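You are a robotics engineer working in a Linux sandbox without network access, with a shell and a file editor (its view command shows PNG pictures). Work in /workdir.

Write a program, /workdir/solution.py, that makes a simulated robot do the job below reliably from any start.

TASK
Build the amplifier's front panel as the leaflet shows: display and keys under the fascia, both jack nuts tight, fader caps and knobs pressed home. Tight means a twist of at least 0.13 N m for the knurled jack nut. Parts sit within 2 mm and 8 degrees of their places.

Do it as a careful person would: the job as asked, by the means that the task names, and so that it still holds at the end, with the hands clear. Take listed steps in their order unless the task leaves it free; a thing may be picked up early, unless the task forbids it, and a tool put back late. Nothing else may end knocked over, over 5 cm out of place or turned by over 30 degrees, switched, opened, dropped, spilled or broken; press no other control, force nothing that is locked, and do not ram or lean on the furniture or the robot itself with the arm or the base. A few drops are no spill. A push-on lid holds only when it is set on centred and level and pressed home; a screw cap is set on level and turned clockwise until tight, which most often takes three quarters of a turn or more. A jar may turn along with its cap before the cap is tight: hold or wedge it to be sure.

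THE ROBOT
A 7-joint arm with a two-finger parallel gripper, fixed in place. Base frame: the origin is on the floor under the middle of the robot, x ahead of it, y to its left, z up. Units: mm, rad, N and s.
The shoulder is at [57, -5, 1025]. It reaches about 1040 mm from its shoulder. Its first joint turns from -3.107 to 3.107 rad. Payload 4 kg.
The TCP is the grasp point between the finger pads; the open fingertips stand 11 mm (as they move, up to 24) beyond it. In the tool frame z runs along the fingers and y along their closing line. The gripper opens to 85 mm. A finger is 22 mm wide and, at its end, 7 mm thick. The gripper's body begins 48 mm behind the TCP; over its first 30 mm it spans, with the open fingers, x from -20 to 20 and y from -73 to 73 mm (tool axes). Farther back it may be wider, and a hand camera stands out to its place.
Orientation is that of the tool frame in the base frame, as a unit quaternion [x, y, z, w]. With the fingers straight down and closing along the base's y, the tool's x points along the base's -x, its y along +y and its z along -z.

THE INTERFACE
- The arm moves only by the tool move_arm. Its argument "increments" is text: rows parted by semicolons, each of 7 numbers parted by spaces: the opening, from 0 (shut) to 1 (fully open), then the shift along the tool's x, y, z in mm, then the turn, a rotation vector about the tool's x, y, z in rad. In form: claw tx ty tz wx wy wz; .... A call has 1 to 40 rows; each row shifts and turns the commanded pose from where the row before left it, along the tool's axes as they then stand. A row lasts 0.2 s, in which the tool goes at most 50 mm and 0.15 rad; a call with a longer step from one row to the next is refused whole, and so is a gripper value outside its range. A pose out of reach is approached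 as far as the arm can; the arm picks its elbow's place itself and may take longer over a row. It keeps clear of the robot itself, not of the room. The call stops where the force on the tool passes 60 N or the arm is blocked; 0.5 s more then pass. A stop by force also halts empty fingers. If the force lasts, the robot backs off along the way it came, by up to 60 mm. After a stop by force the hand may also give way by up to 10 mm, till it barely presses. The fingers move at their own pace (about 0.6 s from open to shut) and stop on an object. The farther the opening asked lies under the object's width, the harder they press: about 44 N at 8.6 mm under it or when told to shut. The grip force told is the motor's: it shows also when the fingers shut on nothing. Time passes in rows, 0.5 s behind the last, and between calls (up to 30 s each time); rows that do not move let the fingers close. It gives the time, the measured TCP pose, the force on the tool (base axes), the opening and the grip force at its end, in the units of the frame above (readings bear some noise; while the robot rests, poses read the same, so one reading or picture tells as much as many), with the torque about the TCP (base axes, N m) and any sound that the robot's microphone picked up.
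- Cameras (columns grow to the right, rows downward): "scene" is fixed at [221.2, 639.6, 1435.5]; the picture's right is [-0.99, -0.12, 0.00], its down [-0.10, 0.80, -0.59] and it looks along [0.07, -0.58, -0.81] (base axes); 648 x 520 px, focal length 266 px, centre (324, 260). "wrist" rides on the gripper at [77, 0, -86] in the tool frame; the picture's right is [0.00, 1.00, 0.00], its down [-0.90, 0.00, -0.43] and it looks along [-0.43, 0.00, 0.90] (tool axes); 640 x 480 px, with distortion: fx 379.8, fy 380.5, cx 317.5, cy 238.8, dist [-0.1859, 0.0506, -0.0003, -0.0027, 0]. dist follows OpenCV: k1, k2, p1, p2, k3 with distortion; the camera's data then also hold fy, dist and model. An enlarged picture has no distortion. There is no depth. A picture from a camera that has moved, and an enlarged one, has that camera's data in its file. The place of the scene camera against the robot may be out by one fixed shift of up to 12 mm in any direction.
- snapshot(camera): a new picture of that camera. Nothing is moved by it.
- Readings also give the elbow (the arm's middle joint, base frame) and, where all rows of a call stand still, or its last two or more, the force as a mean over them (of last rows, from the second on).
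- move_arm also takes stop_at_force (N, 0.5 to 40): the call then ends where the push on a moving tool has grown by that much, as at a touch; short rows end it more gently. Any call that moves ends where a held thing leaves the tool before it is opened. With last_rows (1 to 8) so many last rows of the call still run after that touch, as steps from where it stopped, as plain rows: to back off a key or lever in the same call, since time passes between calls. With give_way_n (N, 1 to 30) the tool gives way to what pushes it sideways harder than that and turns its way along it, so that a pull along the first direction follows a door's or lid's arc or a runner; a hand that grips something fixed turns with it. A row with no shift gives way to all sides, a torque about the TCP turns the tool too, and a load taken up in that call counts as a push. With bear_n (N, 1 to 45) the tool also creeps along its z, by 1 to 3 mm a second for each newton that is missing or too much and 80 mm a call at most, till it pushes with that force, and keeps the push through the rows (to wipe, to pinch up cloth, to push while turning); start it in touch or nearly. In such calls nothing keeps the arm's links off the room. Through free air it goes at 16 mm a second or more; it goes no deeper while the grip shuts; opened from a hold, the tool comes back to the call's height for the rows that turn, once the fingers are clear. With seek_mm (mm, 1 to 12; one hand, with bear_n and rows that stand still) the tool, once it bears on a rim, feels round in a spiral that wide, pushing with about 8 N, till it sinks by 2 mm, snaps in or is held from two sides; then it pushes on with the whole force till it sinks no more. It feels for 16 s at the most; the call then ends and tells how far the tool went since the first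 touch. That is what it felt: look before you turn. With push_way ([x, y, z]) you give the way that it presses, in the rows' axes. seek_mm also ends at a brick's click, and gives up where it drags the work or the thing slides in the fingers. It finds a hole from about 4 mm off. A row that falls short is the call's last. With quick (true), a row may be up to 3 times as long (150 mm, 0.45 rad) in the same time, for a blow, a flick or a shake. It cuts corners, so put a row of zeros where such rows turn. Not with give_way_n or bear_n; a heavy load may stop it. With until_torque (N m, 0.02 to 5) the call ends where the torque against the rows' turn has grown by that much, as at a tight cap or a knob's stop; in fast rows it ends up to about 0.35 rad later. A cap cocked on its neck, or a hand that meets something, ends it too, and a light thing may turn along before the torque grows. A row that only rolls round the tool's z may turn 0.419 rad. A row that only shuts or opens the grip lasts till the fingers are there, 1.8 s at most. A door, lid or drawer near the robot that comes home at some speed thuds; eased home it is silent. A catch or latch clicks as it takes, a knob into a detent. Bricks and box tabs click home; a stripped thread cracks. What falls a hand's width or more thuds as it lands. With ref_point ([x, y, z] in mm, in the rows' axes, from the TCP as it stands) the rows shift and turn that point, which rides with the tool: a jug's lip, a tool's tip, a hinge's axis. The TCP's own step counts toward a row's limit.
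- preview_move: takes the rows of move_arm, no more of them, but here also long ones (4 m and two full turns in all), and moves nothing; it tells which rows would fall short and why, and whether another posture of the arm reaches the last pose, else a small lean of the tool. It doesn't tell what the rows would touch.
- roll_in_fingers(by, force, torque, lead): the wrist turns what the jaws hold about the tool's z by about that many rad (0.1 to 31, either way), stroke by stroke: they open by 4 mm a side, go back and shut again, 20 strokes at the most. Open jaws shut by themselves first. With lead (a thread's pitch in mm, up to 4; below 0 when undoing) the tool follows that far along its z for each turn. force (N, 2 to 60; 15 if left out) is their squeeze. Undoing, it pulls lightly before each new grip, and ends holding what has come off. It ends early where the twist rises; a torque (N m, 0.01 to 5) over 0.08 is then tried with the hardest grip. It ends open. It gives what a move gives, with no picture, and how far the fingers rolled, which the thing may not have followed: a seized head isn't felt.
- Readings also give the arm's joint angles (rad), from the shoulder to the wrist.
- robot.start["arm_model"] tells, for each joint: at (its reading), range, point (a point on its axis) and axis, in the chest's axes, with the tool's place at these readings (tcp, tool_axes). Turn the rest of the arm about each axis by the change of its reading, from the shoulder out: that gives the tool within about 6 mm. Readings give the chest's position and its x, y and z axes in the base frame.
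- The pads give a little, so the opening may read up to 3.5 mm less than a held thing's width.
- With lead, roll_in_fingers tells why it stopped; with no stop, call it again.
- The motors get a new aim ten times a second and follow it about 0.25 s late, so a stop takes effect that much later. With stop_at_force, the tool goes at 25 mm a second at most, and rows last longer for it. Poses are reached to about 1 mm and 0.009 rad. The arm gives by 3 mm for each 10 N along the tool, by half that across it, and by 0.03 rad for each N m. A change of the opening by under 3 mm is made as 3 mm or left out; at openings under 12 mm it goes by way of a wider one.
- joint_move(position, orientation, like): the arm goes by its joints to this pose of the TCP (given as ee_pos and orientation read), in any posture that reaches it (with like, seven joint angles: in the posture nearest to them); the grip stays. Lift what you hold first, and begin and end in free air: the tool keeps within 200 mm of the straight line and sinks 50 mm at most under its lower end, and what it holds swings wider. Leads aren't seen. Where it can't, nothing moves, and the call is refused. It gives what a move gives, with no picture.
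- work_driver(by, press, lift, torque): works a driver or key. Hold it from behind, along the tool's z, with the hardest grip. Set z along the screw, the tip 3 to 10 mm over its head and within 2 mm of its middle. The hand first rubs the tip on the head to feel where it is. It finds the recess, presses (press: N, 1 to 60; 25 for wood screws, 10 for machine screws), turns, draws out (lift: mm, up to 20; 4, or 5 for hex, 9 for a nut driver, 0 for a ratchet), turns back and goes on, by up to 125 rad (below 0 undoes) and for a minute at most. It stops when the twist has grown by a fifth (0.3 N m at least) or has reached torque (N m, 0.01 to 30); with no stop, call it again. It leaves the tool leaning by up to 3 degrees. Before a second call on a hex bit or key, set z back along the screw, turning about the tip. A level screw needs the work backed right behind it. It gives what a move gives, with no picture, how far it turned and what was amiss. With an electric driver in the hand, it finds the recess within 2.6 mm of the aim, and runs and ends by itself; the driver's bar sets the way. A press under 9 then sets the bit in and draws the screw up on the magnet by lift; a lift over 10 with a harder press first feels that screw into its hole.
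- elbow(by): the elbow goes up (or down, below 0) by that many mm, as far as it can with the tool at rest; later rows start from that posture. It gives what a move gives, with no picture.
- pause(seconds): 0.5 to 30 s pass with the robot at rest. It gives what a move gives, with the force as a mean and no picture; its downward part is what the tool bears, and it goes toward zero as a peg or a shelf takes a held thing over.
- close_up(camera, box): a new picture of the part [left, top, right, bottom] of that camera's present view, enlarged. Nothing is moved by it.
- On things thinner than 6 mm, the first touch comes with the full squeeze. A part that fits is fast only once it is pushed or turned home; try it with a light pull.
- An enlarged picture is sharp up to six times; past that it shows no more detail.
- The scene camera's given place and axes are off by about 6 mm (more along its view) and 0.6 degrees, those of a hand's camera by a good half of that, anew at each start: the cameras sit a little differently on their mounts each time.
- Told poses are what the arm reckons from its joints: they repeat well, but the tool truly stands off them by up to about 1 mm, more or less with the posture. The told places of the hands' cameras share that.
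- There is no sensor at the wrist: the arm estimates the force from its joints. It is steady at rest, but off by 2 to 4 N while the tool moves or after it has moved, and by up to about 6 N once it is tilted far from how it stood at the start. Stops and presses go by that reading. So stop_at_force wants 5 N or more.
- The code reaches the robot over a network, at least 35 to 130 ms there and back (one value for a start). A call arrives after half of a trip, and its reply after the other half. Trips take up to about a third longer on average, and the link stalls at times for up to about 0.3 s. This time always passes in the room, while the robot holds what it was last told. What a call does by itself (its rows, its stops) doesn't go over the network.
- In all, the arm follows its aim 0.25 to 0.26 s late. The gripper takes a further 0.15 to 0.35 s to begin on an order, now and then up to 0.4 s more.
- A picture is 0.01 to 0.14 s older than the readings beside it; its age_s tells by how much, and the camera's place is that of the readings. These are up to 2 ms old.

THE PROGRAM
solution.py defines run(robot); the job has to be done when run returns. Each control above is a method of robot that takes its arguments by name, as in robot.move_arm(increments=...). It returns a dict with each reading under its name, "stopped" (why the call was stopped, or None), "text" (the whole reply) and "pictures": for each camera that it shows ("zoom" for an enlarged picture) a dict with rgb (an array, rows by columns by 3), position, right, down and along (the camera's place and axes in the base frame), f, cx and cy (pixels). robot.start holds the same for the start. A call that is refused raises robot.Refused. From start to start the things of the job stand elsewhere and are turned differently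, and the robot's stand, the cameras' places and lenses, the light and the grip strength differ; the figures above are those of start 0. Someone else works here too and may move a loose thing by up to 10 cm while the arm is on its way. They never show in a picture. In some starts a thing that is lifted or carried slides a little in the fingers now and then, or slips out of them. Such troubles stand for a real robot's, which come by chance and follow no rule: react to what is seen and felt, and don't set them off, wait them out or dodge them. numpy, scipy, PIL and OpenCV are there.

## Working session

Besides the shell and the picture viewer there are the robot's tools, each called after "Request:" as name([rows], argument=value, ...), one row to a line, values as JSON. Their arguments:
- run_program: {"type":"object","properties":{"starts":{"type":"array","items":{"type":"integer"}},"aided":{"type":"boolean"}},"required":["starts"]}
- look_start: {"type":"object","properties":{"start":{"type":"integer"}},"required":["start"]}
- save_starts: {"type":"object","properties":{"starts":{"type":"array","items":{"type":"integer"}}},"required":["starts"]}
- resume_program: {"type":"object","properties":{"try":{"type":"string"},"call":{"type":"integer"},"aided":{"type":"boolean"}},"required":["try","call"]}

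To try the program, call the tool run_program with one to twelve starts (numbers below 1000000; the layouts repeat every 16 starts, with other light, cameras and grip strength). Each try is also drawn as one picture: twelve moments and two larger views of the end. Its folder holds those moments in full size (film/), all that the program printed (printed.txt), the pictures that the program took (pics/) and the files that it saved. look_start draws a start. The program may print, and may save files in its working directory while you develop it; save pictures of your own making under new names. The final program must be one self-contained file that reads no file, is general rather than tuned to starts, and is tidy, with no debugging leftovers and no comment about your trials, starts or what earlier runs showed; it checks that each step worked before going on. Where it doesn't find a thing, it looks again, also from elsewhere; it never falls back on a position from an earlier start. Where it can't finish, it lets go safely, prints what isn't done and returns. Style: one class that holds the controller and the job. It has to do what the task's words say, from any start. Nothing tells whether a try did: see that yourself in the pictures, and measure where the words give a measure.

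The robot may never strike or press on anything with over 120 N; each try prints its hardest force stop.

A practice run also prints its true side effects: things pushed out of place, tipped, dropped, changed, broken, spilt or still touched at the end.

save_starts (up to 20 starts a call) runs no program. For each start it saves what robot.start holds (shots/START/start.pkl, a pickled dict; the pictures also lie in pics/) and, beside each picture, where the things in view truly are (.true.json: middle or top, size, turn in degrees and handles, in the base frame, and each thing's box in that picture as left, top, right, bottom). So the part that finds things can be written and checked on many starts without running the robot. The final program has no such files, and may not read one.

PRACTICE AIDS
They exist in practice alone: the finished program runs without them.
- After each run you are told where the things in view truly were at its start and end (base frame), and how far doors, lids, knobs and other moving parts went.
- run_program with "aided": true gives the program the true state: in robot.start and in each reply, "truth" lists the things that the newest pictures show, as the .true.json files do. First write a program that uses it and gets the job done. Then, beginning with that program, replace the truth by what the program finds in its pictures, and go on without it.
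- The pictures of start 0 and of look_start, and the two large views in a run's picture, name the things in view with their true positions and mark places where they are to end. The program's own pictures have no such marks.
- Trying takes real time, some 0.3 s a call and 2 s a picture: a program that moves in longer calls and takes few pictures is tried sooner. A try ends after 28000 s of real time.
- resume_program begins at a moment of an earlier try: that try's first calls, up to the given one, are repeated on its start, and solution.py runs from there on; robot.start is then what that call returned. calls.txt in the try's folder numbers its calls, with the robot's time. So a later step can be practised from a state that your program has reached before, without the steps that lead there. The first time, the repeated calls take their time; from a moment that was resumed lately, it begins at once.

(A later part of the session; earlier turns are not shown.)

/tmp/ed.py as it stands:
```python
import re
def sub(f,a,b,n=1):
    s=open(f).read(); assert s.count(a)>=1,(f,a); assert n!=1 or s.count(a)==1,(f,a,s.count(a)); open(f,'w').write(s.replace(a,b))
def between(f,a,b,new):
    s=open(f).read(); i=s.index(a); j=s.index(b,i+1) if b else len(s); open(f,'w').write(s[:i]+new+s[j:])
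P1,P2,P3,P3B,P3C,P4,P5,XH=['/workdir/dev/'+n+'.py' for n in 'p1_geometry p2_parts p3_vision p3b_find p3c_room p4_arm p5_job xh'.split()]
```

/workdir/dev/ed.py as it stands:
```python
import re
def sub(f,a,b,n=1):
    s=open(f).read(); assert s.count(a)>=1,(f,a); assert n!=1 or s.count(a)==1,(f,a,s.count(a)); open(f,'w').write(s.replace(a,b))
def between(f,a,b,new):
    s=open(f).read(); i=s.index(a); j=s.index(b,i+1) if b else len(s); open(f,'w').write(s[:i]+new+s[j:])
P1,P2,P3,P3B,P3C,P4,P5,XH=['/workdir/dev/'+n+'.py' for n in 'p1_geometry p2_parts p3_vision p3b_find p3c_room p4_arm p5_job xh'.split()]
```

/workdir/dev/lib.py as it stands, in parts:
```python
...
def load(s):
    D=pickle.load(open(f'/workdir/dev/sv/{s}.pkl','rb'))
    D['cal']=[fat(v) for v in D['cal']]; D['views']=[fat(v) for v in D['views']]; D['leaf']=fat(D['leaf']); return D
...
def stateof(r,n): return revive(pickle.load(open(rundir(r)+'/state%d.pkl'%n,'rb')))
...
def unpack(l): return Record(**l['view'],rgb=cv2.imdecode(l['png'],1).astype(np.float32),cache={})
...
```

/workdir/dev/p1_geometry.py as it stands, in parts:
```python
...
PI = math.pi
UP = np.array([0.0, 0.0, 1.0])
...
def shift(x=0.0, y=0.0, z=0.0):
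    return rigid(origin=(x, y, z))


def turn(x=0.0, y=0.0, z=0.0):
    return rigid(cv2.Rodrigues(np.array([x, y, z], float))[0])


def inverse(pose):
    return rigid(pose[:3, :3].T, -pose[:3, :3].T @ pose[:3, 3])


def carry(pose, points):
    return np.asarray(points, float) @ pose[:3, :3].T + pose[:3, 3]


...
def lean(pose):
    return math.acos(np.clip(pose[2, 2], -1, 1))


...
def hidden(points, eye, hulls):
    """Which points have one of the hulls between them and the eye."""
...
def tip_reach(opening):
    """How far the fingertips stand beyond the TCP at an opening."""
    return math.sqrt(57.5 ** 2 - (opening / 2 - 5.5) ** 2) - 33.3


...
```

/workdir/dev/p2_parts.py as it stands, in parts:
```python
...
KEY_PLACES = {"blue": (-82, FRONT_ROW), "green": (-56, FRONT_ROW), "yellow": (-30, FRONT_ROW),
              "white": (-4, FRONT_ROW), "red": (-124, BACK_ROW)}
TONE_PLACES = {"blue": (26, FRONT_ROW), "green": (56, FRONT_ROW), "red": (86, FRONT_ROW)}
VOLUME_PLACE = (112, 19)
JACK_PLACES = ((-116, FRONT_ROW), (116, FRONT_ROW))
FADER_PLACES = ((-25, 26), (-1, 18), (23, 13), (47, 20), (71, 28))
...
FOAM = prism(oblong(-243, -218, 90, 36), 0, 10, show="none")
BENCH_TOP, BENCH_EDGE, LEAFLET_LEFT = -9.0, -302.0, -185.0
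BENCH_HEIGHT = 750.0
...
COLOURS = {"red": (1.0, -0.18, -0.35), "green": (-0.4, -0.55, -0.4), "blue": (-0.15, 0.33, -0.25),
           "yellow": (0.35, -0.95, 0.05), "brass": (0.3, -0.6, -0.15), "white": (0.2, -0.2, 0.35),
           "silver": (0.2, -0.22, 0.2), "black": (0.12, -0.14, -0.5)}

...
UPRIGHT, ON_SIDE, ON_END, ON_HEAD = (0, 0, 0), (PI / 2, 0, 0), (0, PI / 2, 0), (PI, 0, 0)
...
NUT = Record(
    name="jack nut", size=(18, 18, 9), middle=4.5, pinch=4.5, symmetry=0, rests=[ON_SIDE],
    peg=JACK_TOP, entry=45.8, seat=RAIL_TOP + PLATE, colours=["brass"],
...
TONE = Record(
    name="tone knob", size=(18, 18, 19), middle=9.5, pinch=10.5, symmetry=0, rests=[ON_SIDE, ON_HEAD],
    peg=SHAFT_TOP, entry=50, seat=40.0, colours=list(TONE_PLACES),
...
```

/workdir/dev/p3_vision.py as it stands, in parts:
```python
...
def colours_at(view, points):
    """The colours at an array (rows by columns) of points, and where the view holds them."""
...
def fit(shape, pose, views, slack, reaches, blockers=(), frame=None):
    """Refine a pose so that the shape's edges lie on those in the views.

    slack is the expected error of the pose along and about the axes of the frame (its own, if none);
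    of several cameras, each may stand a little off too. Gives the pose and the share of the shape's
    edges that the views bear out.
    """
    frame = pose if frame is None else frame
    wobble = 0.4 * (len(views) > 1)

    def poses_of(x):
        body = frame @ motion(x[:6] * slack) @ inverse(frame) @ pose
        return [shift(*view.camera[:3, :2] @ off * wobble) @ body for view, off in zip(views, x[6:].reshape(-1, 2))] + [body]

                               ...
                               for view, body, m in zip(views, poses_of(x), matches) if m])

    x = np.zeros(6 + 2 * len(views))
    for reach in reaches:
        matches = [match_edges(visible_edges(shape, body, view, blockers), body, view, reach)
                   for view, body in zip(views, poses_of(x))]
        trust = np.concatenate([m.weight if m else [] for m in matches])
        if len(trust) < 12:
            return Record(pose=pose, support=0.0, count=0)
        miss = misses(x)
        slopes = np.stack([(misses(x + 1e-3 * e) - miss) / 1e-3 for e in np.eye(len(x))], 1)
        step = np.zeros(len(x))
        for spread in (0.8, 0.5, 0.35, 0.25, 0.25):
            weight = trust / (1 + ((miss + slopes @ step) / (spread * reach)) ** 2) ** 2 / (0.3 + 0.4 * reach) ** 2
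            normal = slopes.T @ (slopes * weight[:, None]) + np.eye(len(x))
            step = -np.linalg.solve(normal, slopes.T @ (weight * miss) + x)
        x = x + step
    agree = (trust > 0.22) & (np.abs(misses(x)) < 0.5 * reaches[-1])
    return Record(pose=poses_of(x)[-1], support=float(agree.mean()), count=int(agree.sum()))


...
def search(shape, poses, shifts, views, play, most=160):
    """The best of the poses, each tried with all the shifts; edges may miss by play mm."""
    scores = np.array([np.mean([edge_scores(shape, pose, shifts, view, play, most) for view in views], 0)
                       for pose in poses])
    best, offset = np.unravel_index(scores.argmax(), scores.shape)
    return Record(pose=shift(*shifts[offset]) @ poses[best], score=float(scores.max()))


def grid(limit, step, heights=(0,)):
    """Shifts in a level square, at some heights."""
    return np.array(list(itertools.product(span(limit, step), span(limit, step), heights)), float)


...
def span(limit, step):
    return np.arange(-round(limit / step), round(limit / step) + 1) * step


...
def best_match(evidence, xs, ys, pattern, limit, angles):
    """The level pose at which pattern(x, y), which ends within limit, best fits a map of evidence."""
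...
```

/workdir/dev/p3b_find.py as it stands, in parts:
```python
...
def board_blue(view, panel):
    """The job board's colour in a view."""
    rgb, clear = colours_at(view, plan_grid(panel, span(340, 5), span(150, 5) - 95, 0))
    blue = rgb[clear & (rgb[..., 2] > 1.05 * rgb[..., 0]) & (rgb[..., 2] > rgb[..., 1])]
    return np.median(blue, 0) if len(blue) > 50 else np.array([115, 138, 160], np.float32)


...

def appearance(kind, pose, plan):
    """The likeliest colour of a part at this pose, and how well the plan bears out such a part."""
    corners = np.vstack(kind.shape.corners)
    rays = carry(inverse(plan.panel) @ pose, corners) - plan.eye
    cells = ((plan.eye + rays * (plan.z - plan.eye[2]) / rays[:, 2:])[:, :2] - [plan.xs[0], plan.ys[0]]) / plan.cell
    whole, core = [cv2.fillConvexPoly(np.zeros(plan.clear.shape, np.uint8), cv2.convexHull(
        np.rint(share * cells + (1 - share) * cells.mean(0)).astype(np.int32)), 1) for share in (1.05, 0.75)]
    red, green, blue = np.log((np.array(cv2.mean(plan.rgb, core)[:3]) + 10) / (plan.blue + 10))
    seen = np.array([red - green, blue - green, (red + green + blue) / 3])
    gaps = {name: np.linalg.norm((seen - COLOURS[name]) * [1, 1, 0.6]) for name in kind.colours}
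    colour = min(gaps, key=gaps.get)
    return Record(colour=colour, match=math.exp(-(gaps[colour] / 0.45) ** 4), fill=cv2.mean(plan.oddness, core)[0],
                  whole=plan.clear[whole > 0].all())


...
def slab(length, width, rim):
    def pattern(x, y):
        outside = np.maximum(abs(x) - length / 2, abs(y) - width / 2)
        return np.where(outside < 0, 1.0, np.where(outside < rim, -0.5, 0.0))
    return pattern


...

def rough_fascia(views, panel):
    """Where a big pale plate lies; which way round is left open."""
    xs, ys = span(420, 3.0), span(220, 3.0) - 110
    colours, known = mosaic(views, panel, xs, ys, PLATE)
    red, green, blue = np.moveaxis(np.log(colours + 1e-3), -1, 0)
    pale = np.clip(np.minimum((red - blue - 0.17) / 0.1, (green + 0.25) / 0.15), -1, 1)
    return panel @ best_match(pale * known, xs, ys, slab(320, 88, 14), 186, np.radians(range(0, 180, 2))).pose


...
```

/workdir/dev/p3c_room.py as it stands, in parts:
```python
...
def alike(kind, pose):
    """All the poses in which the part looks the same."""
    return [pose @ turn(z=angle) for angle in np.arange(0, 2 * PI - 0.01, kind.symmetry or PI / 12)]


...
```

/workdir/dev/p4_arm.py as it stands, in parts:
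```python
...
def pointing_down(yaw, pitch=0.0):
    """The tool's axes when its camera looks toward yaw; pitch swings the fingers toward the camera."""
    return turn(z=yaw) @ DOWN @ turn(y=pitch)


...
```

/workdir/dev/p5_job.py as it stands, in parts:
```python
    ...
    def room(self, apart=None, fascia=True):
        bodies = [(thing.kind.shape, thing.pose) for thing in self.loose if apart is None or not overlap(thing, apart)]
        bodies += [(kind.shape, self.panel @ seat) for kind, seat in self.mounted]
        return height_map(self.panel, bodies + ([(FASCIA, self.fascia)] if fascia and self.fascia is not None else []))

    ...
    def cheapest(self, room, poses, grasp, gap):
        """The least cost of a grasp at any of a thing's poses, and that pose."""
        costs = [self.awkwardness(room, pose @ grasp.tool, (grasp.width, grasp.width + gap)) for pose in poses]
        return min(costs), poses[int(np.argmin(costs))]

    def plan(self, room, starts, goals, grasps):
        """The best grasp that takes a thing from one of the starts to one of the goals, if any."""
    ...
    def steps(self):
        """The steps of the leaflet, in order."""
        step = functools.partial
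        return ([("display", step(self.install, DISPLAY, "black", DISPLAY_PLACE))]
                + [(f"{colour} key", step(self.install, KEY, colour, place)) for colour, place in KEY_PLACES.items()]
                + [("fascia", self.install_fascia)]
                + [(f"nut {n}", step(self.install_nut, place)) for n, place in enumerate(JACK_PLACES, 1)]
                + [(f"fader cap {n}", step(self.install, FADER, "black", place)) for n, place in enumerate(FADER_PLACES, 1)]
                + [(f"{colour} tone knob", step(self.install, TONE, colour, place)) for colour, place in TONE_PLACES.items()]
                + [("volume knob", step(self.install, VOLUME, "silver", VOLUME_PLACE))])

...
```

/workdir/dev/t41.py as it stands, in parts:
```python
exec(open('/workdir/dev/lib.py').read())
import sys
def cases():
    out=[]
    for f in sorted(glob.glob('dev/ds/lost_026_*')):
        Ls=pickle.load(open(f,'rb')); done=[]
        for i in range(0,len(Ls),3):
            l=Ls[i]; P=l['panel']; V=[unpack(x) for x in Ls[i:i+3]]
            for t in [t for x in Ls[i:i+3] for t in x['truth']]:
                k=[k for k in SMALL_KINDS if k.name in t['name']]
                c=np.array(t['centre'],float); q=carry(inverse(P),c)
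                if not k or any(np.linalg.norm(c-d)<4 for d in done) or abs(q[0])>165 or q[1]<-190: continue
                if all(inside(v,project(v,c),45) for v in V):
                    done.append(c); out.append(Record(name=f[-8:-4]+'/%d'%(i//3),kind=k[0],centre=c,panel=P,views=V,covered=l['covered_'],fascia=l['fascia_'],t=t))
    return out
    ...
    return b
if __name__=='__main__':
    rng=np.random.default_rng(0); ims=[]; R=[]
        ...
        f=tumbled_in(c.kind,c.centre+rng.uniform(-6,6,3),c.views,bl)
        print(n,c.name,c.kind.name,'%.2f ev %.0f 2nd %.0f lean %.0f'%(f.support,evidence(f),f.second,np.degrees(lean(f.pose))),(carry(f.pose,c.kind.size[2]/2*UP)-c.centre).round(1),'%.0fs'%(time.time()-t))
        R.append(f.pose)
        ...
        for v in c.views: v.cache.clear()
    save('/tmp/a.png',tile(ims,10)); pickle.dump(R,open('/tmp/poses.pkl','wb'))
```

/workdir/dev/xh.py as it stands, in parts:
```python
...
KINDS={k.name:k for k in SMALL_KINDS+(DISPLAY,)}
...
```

View /tmp/a.png

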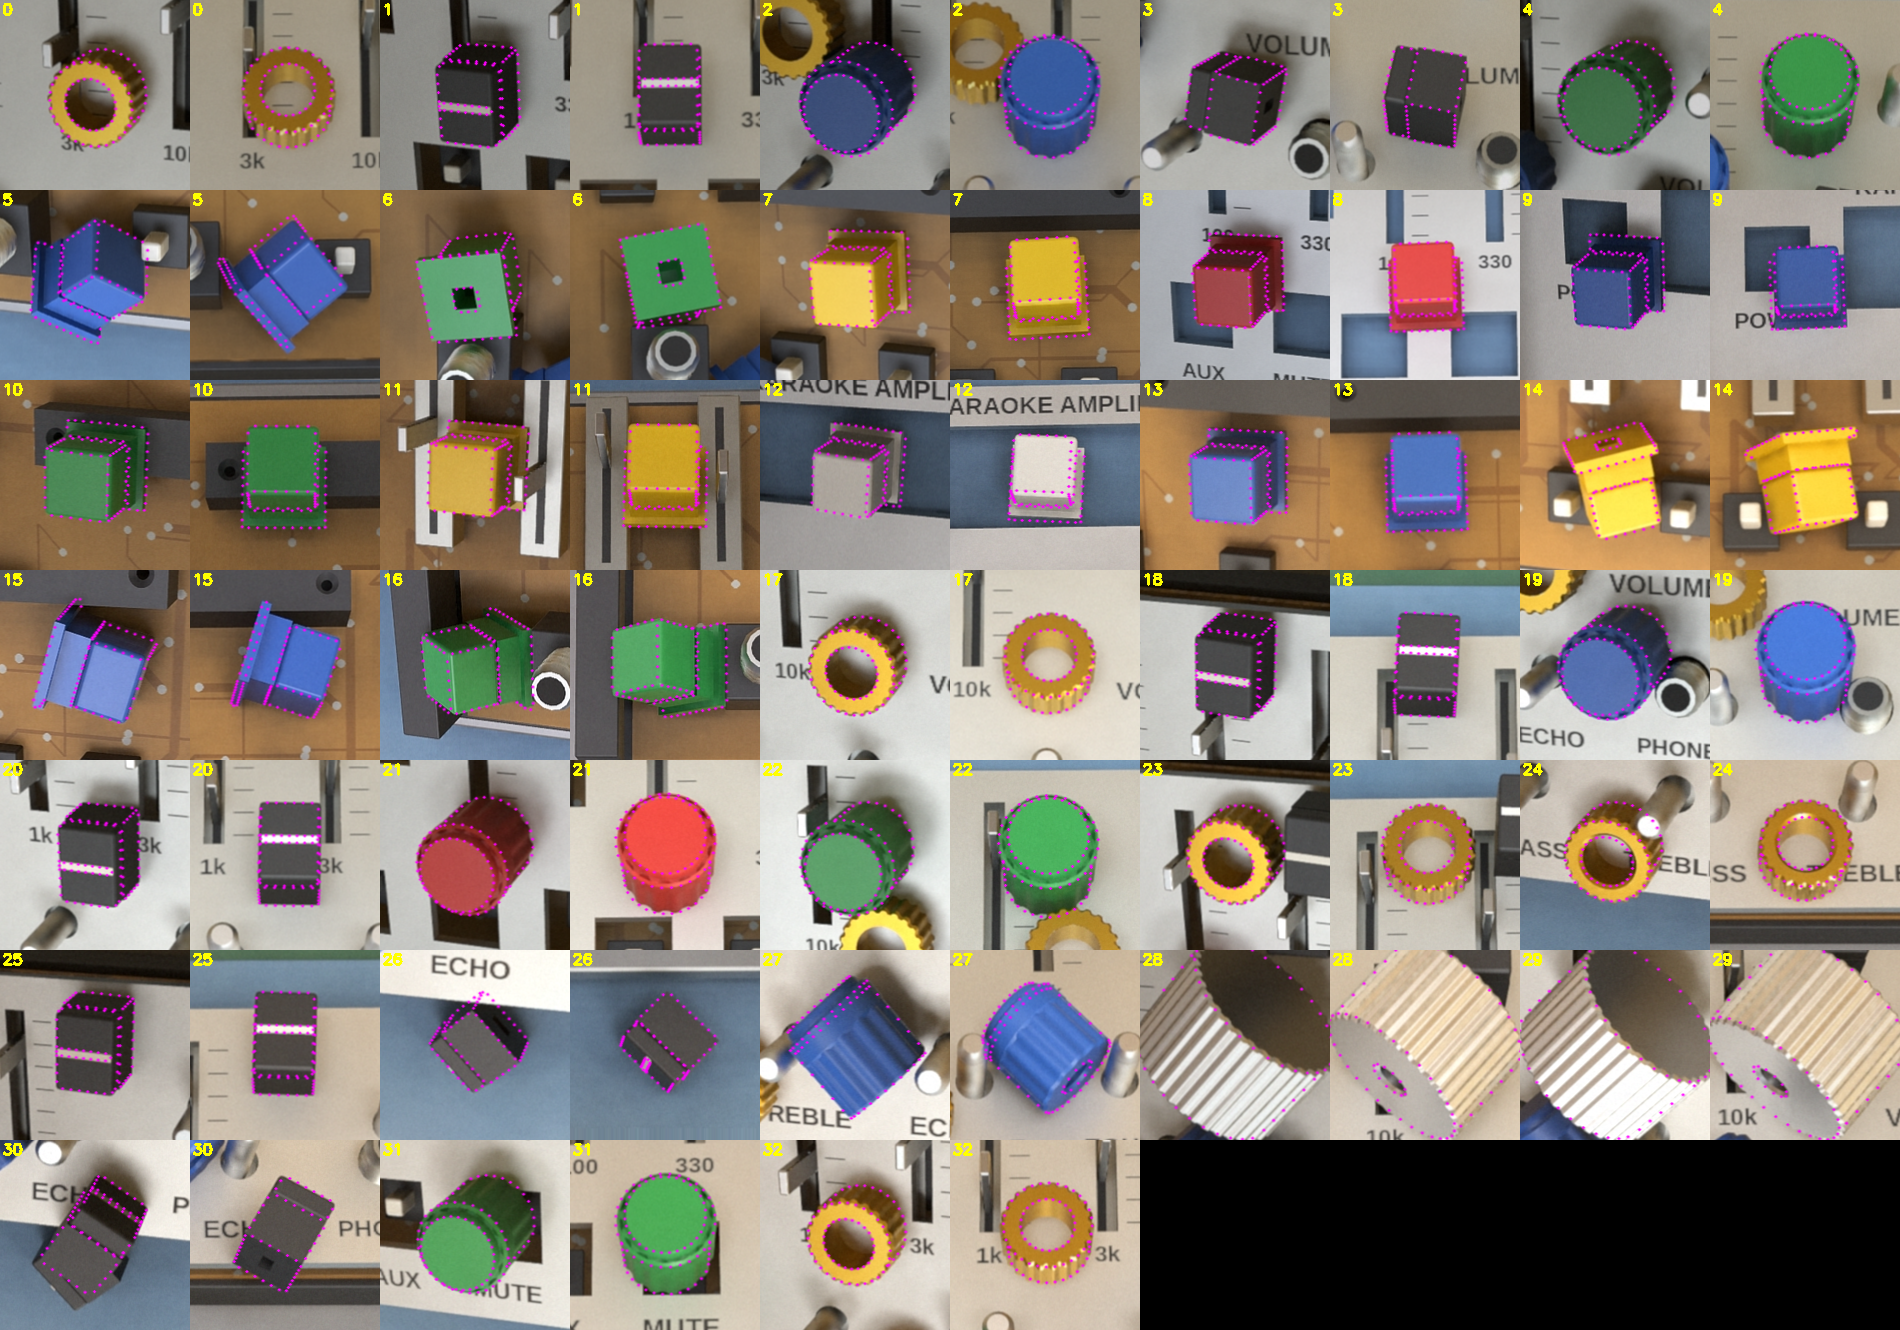

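```bash
cd /workdir; cat > dev/t42.py <<'E'
exec(open('/workdir/dev/t41.py').read().split("if __name__")[0])
R=pickle.load(open('/tmp/poses.pkl','rb'))
b=stateof('028_start1014',1); b.loose=[]; b.mounted=[]
def grasps2(kind,depths):
    for yaw in np.arange(0, (kind.symmetry or 0.1) - 0.01, PI / 2):
        width = kind.size[0] if round(yaw / (PI / 2)) % 2 else kind.size[1]
        for pitch in np.radians(range(-180, 180, 5)):
            pinch = shift(0, 0, kind.middle + (kind.pinch - kind.middle) * math.cos(pitch)) @ pointing_down(yaw, pitch)
            for aside, depth in itertools.product(span(9, 3), depths):
                yield Record(tool=pinch @ shift(aside, 0, depth - tip_reach(width)), width=width,
                             cost=0.02 * (4 - depth) ** 2 + 0.1 * (abs(aside)) + 0.005 * width)
seats={'key cap':KEY_PLACES['green'],'jack nut':JACK_PLACES[0],'fader cap':FADER_PLACES[2],'tone knob':TONE_PLACES['green'],'volume knob':VOLUME_PLACE}
for n,(c,pose) in enumerate(zip(cases(),R)):
    b.panel,b.fascia,b.covered=c.panel,c.fascia,c.covered; k=c.kind; room=b.room(); out=[]
    goals=alike(k,b.panel@shift(*seats[k.name],k.seat)); starts=alike(k,pose); t=time.time()
    for TAKE_GAP,depths in ((11,(4,2,0)),(5,(4,2,0)),(5,(4,2,0,-2))):
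        G=list(grasps2(k,depths)); p=b.plan(room,starts,goals,G)
        out.append('%.1f'%p.cost if p else 'take%d'%sum(b.cheapest(room,starts,g,TAKE_GAP)[0]<np.inf for g in G))
    print(n,k.name,'lean %.0f'%np.degrees(lean(pose)),out,'%.0fs'%(time.time()-t))
E
python dev/t42.py
```

```text
0 jack nut lean 2 ['1.3', '1.3', '1.3'] 1s
1 fader cap lean 0 ['0.7', '0.4', '0.4'] 0s
2 tone knob lean 0 ['0.3', '0.3', '0.3'] 0s
3 fader cap lean 90 ['take108', 'take108', '5.2'] 1s
4 tone knob lean 0 ['0.3', '0.3', '0.3'] 0s
5 key cap lean 77 ['take0', 'take0', 'take0'] 0s
6 key cap lean 177 ['take125', 'take117', 'take179'] 1s
7 key cap lean 2 ['0.2', '0.2', '0.2'] 0s
8 key cap lean 0 ['0.1', '0.1', '0.1'] 0s
9 key cap lean 0 ['0.2', '0.1', '0.1'] 0s
10 key cap lean 1 ['0.1', '0.1', '0.1'] 0s
11 key cap lean 1 ['0.6', '0.6', '0.6'] 0s
12 key cap lean 4 ['0.2', '0.2', '0.2'] 0s
13 key cap lean 1 ['0.1', '0.1', '0.1'] 0s
14 key cap lean 99 ['take0', 'take0', 'take0'] 0s
15 key cap lean 95 ['take0', 'take0', 'take0'] 1s
16 key cap lean 42 ['1.6', '1.6', '1.6'] 0s
17 jack nut lean 2 ['0.4', '0.4', '0.4'] 0s
18 fader cap lean 0 ['0.7', '0.7', '0.7'] 0s
19 tone knob lean 0 ['0.6', '0.6', '0.6'] 0s
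20 fader cap lean 0 ['0.9', '0.9', '0.9'] 0s
21 tone knob lean 0 ['0.3', '0.3', '0.3'] 0s
22 tone knob lean 0 ['0.5', '0.5', '0.5'] 0s
23 jack nut lean 2 ['1.3', '1.3', '1.3'] 2s
24 jack nut lean 178 ['take121', 'take122', 'take196'] 6s
25 fader cap lean 0 ['0.4', '0.4', '0.4'] 0s
26 fader cap lean 91 ['take3', 'take7', 'take28'] 1s
27 tone knob lean 91 ['take16', 'take18', 'take60'] 3s
28 volume knob lean 90 ['take235', 'take245', 'take347'] 2s
29 volume knob lean 90 ['take258', 'take286', 'take410'] 2s
30 fader cap lean 91 ['take96', 'take109', 'take155'] 1s
31 tone knob lean 0 ['0.3', '0.3', '0.3'] 0s
32 jack nut lean 2 ['1.1', '1.1', '1.1'] 1s
```

```bash
cd /workdir; cp -r dev /tmp/dev_bak_nods 2>/dev/null --no-target-directory --parents >/dev/null 2>&1; mkdir -p bak/v1; cp dev/p*_*.py bak/v1/; python - <<'E'
exec(open('/workdir/dev/ed.py').read())
sub(P2,"BENCH_TOP, BENCH_EDGE, LEAFLET_LEFT = -9.0, -302.0, -185.0","BENCH_TOP, BENCH_EDGE, LEAFLET_LEFT, LEAFLET_FOOT = -9.0, -302.0, -185.0, 87.0")
sub(P2,'''symmetry=0, rests=[ON_SIDE],''','''symmetry=0, rests=[ON_SIDE, ON_HEAD],''')
sub(P3,"return Record(pose=pose, support=0.0, count=0)","return Record(pose=pose, support=0.0, count=0, balance=-np.inf)")
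sub(P3,"support=float(agree.mean()), count=int(agree.sum()))","support=agree.mean(), count=agree.sum(), balance=(agree - 0.45).sum())")
sub(P3,'''Gives the pose and the share of the shape's
    edges that the views bear out.''','''Gives the pose, the share and the count of the
    shape's edges that the views bear out, and their balance against those that they do not.''')
sub(P3B,'''def appearance(kind''','''def colour_gap(rgb, board, colour):
    """How far colours, seen beside the job board's, lie from a part's colour."""
    red, green, blue = np.moveaxis(np.log((rgb + 10) / (board + 10)), -1, 0)
    seen = np.stack([red - green, blue - green, (red + green + blue) / 3], -1)
    return np.linalg.norm((seen - COLOURS[colour]) * [1, 1, 0.6], axis=-1)


def appearance(kind''')
between(P3B,"    red, green, blue = np.log((np.array(cv2.mean(plan.rgb, core)","    colour = min(gaps",'''    gaps = {name: colour_gap(np.array(cv2.mean(plan.rgb, core)[:3]), plan.blue, name) for name in kind.colours}
''')
sub(P3B,'''def rough_fascia(''','''def newcomers(kind, colour, before, after, panel_top, covers):
    """Rough poses at which something like the part has turned up between two surveys, the likeliest first."""
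    xs, ys = span(450, 1.5), span(260, 1.5) - 60
    x, y = np.meshgrid(xs, ys)
    ground = np.where((abs(x) < 165) & (abs(y) < 48), panel_top, np.where(y > 73, BENCH_TOP, 0))
    points = np.stack([x, y, ground + 8], -1)
    evidence, weights, play = np.zeros(x.shape), np.full(x.shape, 1e-3), np.ones((3, 3))
    for pair in zip(before, after):
        (old, was_clear), (new, clear) = [colours_at(view, carry(view.panel, points)) for view in pair]
        eye = carry(inverse(pair[1].panel), pair[1].camera[:3, 3])
        clear &= was_clear
        weight = clear * (300 / np.linalg.norm(points - eye, axis=2)) ** 4
        clear[clear] = ~hidden(points[clear], eye, covers)
        old_gap, gap = [colour_gap(rgb, board_blue(view, view.panel), colour) for rgb, view in zip((old, new), pair)]
        old, new = np.log(old + 20), np.log(new + 20)
        new -= np.median((new - old)[clear], 0)
        change = np.maximum(new - cv2.dilate(old, play), cv2.erode(old, play) - new).max(2)
        evidence += weight * clear * np.clip(change / 0.15, 0, 1) * (gap < old_gap + 0.12) * np.exp(-(gap / 0.6) ** 4)
        weights += weight
    evidence /= weights
    length, width = kind.size[0], min(kind.size[1:])
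    for _ in range(3):
        found = best_match(evidence, xs, ys, slab(length, width, 0), length, np.radians(range(0, 180, 10)))
        note("  newcomer %.2f" % found.score, found.pose[:2, 3])  #D
        if found.score < 0.25:
            return
        distance = np.hypot(x - found.pose[0, 3], y - found.pose[1, 3])
        evidence[distance < length / 2 + 10] = 0
        yield after[0].panel @ found.pose @ shift(z=ground.flat[distance.argmin()] + 10 - kind.middle)


def tumbled_in(views, kind, guess, blockers):
    """A small part near a guess, however it lies."""
    def refined(pose):
        return fit(kind.shape, pose, views, (2, 2, 2, 0.2, 0.2, 0.2), (3, 2, 1.5, 1, 0.7), blockers, pose @ centre)

    centre = shift(z=kind.middle)
    tries = []
    for tilt in np.linspace(0, PI, 9):
        for yaw in np.linspace(0, 2 * PI, max(1, round(18 * math.sin(tilt))), endpoint=False):
            poses = [guess @ centre @ turn(z=yaw) @ turn(x=tilt) @ turn(z=spin) @ inverse(centre)
                     for spin in np.arange(0, kind.symmetry or 0.1, PI / 8)]
            tries.append(search(kind.shape, poses, grid(10, 2, span(12, 2)), views, 1.2, 50))
    fits = [refined(rough.pose) for rough in sorted(tries, key=lambda rough: -rough.score)[:8]]
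    body = max(fits, key=lambda found: found.balance).pose
    flips = map(rigid, Rotation.create_group("O").as_matrix()) if kind.symmetry else (turn(), turn(*ON_HEAD))
    return max((refined(body @ centre @ flip @ inverse(centre)) for flip in flips), key=lambda found: found.balance)


def rough_fascia(''')
E
cat > dev/t43.py <<'E'
exec(open('/workdir/dev/lib.py').read())
N=[]
def note(a,*k): N.append(a.split()[1])
for f in sorted(glob.glob('dev/ds/lost_026_*')):
    Ls=pickle.load(open(f,'rb')); Sv=pickle.load(open(f.replace('lost','survey'),'rb'))
    ref=[s for s in Sv if s['view']['call']<Ls[0]['view']['call']][-12:-6]
    for i in range(0,len(Ls),3):
        l=Ls[i]; P=l['panel']; c=l['view']['call']
        sv=[s for s in Sv if s['view']['call']<c][-12:]
        V=[unpack(s) for s in ref+sv[6:]]
        for v in V: v.panel=P
        def T(ss): return {tuple(t['centre']) for s in ss for t in s['truth'] if l['kind'] in t['name']}
        old=np.array(list(T(sv[:6])) or [(0,0,0)]); new=[np.array(p) for p in T(sv[6:]+Ls[i:i+3]) if np.linalg.norm(old-p,axis=1).min()>6]
        N.clear(); k=KINDS[l['kind']]; t=time.time()
        out=[carry(g,k.middle*UP) for g in newcomers(k,l['colour'],V[:6],V[6:],39 if l['covered_'] else 26,[])]
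        d=[min([(g-p).round() for p in new] or [np.full(3,999)],key=np.linalg.norm) for g in out]
        print(f[-8:-4],l['colour'],l['kind'],[carry(inverse(P),p).round().tolist() for p in new],*[n+(str(e.astype(int).tolist()) if abs(e).max()<30 else '') for n,e in zip(N,d+[np.full(3,99)])],'%.1fs'%(time.time()-t))
E
python dev/t43.py
```

```text
1014 brass jack nut [[54.0, 11.0, 44.0]] 0.80[6, -1, 5] 0.19 1.4s
1014 black fader cap [[-19.0, 2.0, 47.0]] 0.94[6, 0, 2] 0.93 0.49 1.5s
1014 blue tone knob [[69.0, -0.0, 49.0]] 0.92[2, -1, 0] 0.82 0.65 1.4s
1014 black fader cap [[101.0, -10.0, 48.0]] 0.96[-5, 0, 1] 0.94 0.94 1.4s
1014 silver volume knob [] 0.93 0.80 0.73 1.4s
1014 red tone knob [] 0.71 0.03 1.3s
1014 black fader cap [[71.0, 149.0, -1.0]] 0.97 0.95 0.94 1.4s
1014 green tone knob [[94.0, 19.0, 49.0]] 0.92[1, -1, 0] 0.16 1.3s
1014 brass jack nut [[58.0, -81.0, 5.0]] 0.78[0, 5, 5] 0.71 0.65 1.4s
1015 blue key cap [[-94.0, -29.0, 40.0]] 0.98[-1, 0, -4] 0.69 0.56 1.4s
1015 green key cap [[-116.0, -6.0, 35.0]] 0.90[0, 1, 1] 0.15 1.2s
1015 yellow key cap [[-65.0, -0.0, 35.0]] 0.83[0, 2, 1] 0.52[-19, 16, 1] 0.27 1.3s
1015 white key cap [[12.0, 118.0, 1.0]] 0.90 0.88 0.85 1.3s
1015 red key cap [[-17.0, -140.0, 14.0]] 0.91[0, -1, -4] 0.17 1.2s
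1015 black display [[-104.0, -76.0, 11.0]] 0.98[3, 1, -1] 0.80 0.68 1.3s
1019 blue key cap [[-115.0, -118.0, 12.0]] 0.91[-2, -2, -2] 0.62 0.55 1.4s
1019 green key cap [[-87.0, 17.0, 42.0]] 0.82[-1, 3, -6] 0.16 1.2s
1019 yellow key cap [[-13.0, 18.0, 41.0]] 0.85[2, 4, -5] 0.31 0.15 1.3s
1019 white key cap [[-77.0, -110.0, 9.0]] 0.96[1, -2, 1] 0.90 0.88 1.3s
1019 red key cap [[-240.0, 11.0, 9.0]] 0.96[0, 2, 1] 0.06 1.2s
1019 black display [[-98.0, 3.0, 36.0]] 0.99[-1, 1, 0] 0.75 0.63 1.3s
1022 blue key cap [[-82.0, 2.0, 33.0]] 0.95[0, -2, 3] 0.57 0.55 1.3s
1022 green key cap [[-113.0, 112.0, -1.0]] 0.91[2, -5, 2] 0.43[-20, -6, 2] 0.27[-9, -26, 2] 1.3s
1022 yellow key cap [[-19.0, -15.0, 34.0]] 0.54[-4, -9, 2] 0.40 0.36 1.3s
1022 white key cap [[-48.0, 140.0, -1.0]] 0.89 0.88 0.86 1.3s
1022 red key cap [[-71.0, 96.0, -1.0]] 0.95[4, -7, 2] 0.21 1.2s
1022 black display [[-43.0, -149.0, 12.0]] 0.94[-1, 0, -2] 0.82 0.62 1.4s
1029 blue key cap [[-58.0, 5.0, 33.0]] 0.98[1, -2, 3] 0.69 0.42 1.3s
1029 green key cap [[-136.0, -23.0, 37.0]] 0.96[-1, 1, -1] 0.14 1.2s
1029 yellow key cap [[-90.0, 99.0, 1.0]] 0.79[5, -2, 0] 0.26[-11, 6, 0] 0.22 1.3s
1029 white key cap [[-14.0, -81.0, 11.0]] 0.89 0.88 0.87 1.3s
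1029 red key cap [[-152.0, 94.0, 1.0]] 0.91[3, -3, 0] 0.13 1.2s
1029 black display [[-113.0, 73.0, 17.0]] 0.93[-1, -2, -7] 0.77 0.74 1.4s
1034 brass jack nut [[86.0, 2.0, 43.0]] 0.83[0, -4, 6] 0.37 0.32 1.4s
1034 black fader cap [[7.0, 35.0, 46.0]] 0.93[-5, 0, 3] 0.86 0.55 1.4s
1034 blue tone knob [[104.0, -16.0, 48.0]] 0.90[1, 0, 1] 0.80 0.69 1.3s
1034 black fader cap [[38.0, -2.0, 46.0]] 0.94 0.90[-1, 2, 3] 0.86 1.3s
1034 silver volume knob [[67.0, -69.0, 10.0]] 0.97[-1, 0, 0] 0.74 0.71 1.4s
1034 red tone knob [[-23.0, -4.0, 48.0]] 0.89[0, 1, 1] 0.06 1.2s
1034 black fader cap [[74.0, 94.0, -2.0]] 0.94 0.93 0.91 1.3s
1034 green tone knob [[82.0, 22.0, 48.0]] 0.89[0, -3, 1] 0.53 0.30 1.4s
1034 brass jack nut [[-13.0, 30.0, 43.0]] 0.86[-2, -2, 6] 0.83 0.57 1.3s
1052 brass jack nut [[46.0, -35.0, 44.0]] 0.83[6, 2, 5] 0.15 1.3s
1052 black fader cap [[91.0, 33.0, 47.0]] 0.92 0.88[-1, 0, 2] 0.49 1.4s
1052 blue tone knob [[71.0, -19.0, 49.0]] 0.95[-1, 0, 0] 0.81 0.68 1.4s
1052 black fader cap [[82.0, -69.0, 7.0]] 1.00[-2, 1, 3] 0.92 0.88 1.3s
1052 silver volume knob [[79.0, 10.0, 56.0]] 0.74 0.72 0.66 1.3s
1052 red tone knob [[9.0, 135.0, 1.0]] 0.19 1.1s
1052 black fader cap [[94.0, -41.0, 48.0]] 1.00 0.95[-1, -2, 1] 0.92 1.4s
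1052 green tone knob [[-6.0, -21.0, 49.0]] 0.63[1, 0, 0] 0.16 1.2s
1052 brass jack nut [[35.0, 1.0, 44.0]] 0.84[-26, -7, 5] 0.81[-4, 1, 5] 0.78 1.3s
```

```bash
cd /workdir; python - <<'E'
exec(open('/workdir/dev/ed.py').read())
sub(P2,'''"black": (0.12, -0.14, -0.5)}''','''"black": (0.12, -0.14, -0.5), "bare": (0, 0, 0)}''')
between(P3B,"        old_gap, gap = [colour_gap","        weights += weight",'''        blue = board_blue(pair[1], pair[1].panel)
        old = (old + 20) * np.median(((new + 20) / (old + 20))[clear], 0) - 20
        gap = colour_gap(new, blue, colour)
        likeness = (gap < colour_gap(old.clip(0), blue, colour) + 0.12) & (gap < colour_gap(new, blue, "bare"))
        change = np.maximum(new - cv2.dilate(old, play), cv2.erode(old, play) - new) / (np.minimum(old, new) + 20)
        evidence += weight * clear * np.clip(change.max(2) / 0.16, 0, 1) * likeness * np.exp(-(gap / 0.6) ** 4)
''')
E
python dev/t43.py | cut -c1-110
```

```text
1014 brass jack nut [[54.0, 11.0, 44.0]] 0.72[6, -1, 5] 0.18 1.4s
1014 black fader cap [[-19.0, 2.0, 47.0]] 0.91[4, 1, 2] 0.30 0.10 1.5s
1014 blue tone knob [[69.0, -0.0, 49.0]] 0.90[2, 0, 0] 0.07 1.3s
1014 black fader cap [[101.0, -10.0, 48.0]] 0.96[-3, 1, 1] 0.90 0.42 1.5s
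1014 silver volume knob [] 0.76 0.36 0.24 1.4s
1014 red tone knob [] 0.73 0.02 1.3s
1014 black fader cap [[71.0, 149.0, -1.0]] 0.97 0.87 0.76 1.4s
1014 green tone knob [[94.0, 19.0, 49.0]] 0.91[1, -1, 0] 0.05 1.3s
1014 brass jack nut [[58.0, -81.0, 5.0]] 0.73[0, 5, 5] 0.64 0.26 1.4s
1015 blue key cap [[-94.0, -29.0, 40.0]] 0.98[0, 1, -4] 0.05 1.2s
1015 green key cap [[-116.0, -6.0, 35.0]] 0.91[0, 1, 1] 0.06 1.2s
1015 yellow key cap [[-65.0, -0.0, 35.0]] 0.83[0, 2, 1] 0.52[-19, 16, 1] 0.27 1.3s
1015 white key cap [[12.0, 118.0, 1.0]] 0.33[6, -13, 0] 0.28[-21, 7, 0] 0.26 1.3s
1015 red key cap [[-17.0, -140.0, 14.0]] 0.91[0, -1, -4] 0.17 1.2s
1015 black display [[-104.0, -76.0, 11.0]] 0.96[6, 8, -1] 0.31 0.26 1.3s
1019 blue key cap [[-115.0, -118.0, 12.0]] 0.86[-1, 1, -2] 0.05 1.3s
1019 green key cap [[-87.0, 17.0, 42.0]] 0.82[-1, 3, -6] 0.15 1.3s
1019 yellow key cap [[-13.0, 18.0, 41.0]] 0.85[2, 4, -5] 0.30 0.15 1.4s
1019 white key cap [[-77.0, -110.0, 9.0]] 0.88[1, -2, 1] 0.16 1.3s
1019 red key cap [[-240.0, 11.0, 9.0]] 0.96[0, 2, 1] 0.06 1.3s
1019 black display [[-98.0, 3.0, 36.0]] 0.99[-1, 1, 0] 0.30 0.27 1.4s
1022 blue key cap [[-82.0, 2.0, 33.0]] 0.94[1, -3, 3] 0.03 1.3s
1022 green key cap [[-113.0, 112.0, -1.0]] 0.90[2, -5, 2] 0.42[-18, -8, 2] 0.22 1.3s
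1022 yellow key cap [[-19.0, -15.0, 34.0]] 0.54[-4, -9, 2] 0.40 0.36 1.3s
1022 white key cap [[-48.0, 140.0, -1.0]] 0.29 0.28 0.20 1.3s
1022 red key cap [[-71.0, 96.0, -1.0]] 0.95[4, -7, 2] 0.21 1.2s
1022 black display [[-43.0, -149.0, 12.0]] 0.93[-1, 0, -2] 0.59 0.42 1.3s
1029 blue key cap [[-58.0, 5.0, 33.0]] 0.97[1, -2, 3] 0.08 1.2s
1029 green key cap [[-136.0, -23.0, 37.0]] 0.96[-1, 1, -1] 0.05 1.2s
1029 yellow key cap [[-90.0, 99.0, 1.0]] 0.79[5, -2, 0] 0.25 1.3s
1029 white key cap [[-14.0, -81.0, 11.0]] 0.76[0, 2, -1] 0.22 1.3s
1029 red key cap [[-152.0, 94.0, 1.0]] 0.91[3, -3, 0] 0.11 1.3s
1029 black display [[-113.0, 73.0, 17.0]] 0.92[0, -1, -7] 0.31 0.23 1.5s
1034 brass jack nut [[86.0, 2.0, 43.0]] 0.74[-5, 1, 6] 0.35 0.30 1.4s
1034 black fader cap [[7.0, 35.0, 46.0]] 0.80[-5, 1, 3] 0.43 0.23 1.4s
1034 blue tone knob [[104.0, -16.0, 48.0]] 0.88[1, 0, 1] 0.03 1.3s
1034 black fader cap [[38.0, -2.0, 46.0]] 0.88[-1, 2, 3] 0.82 0.44 1.4s
1034 silver volume knob [[67.0, -69.0, 10.0]] 0.89[-1, 1, 0] 0.36 0.29 1.4s
1034 red tone knob [[-23.0, -4.0, 48.0]] 0.89[0, 1, 1] 0.06 1.3s
1034 black fader cap [[74.0, 94.0, -2.0]] 0.88 0.86[2, 5, 3] 0.84 1.4s
1034 green tone knob [[82.0, 22.0, 48.0]] 0.87[0, -3, 1] 0.53 0.27 1.4s
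1034 brass jack nut [[-13.0, 30.0, 43.0]] 0.73 0.70[-6, 1, 6] 0.49 1.4s
1052 brass jack nut [[46.0, -35.0, 44.0]] 0.72[6, 1, 5] 0.11 1.3s
1052 black fader cap [[91.0, 33.0, 47.0]] 0.81[-3, 3, 2] 0.35 0.26 1.4s
1052 blue tone knob [[71.0, -19.0, 49.0]] 0.93[-1, -1, 0] 0.02 1.3s
1052 black fader cap [[82.0, -69.0, 7.0]] 0.99[0, 0, 3] 0.80 0.46 1.4s
1052 silver volume knob [[79.0, 10.0, 56.0]] 0.51[-9, 6, -7] 0.25 0.22 1.4s
1052 red tone knob [[9.0, 135.0, 1.0]] 0.17 1.2s
1052 black fader cap [[94.0, -41.0, 48.0]] 0.99 0.95[-1, -2, 1] 0.82 1.4s
1052 green tone knob [[-6.0, -21.0, 49.0]] 0.63[1, 0, 0] 0.05 1.3s
1052 brass jack nut [[35.0, 1.0, 44.0]] 0.72[-5, 1, 5] 0.71 0.65 1.4s
```

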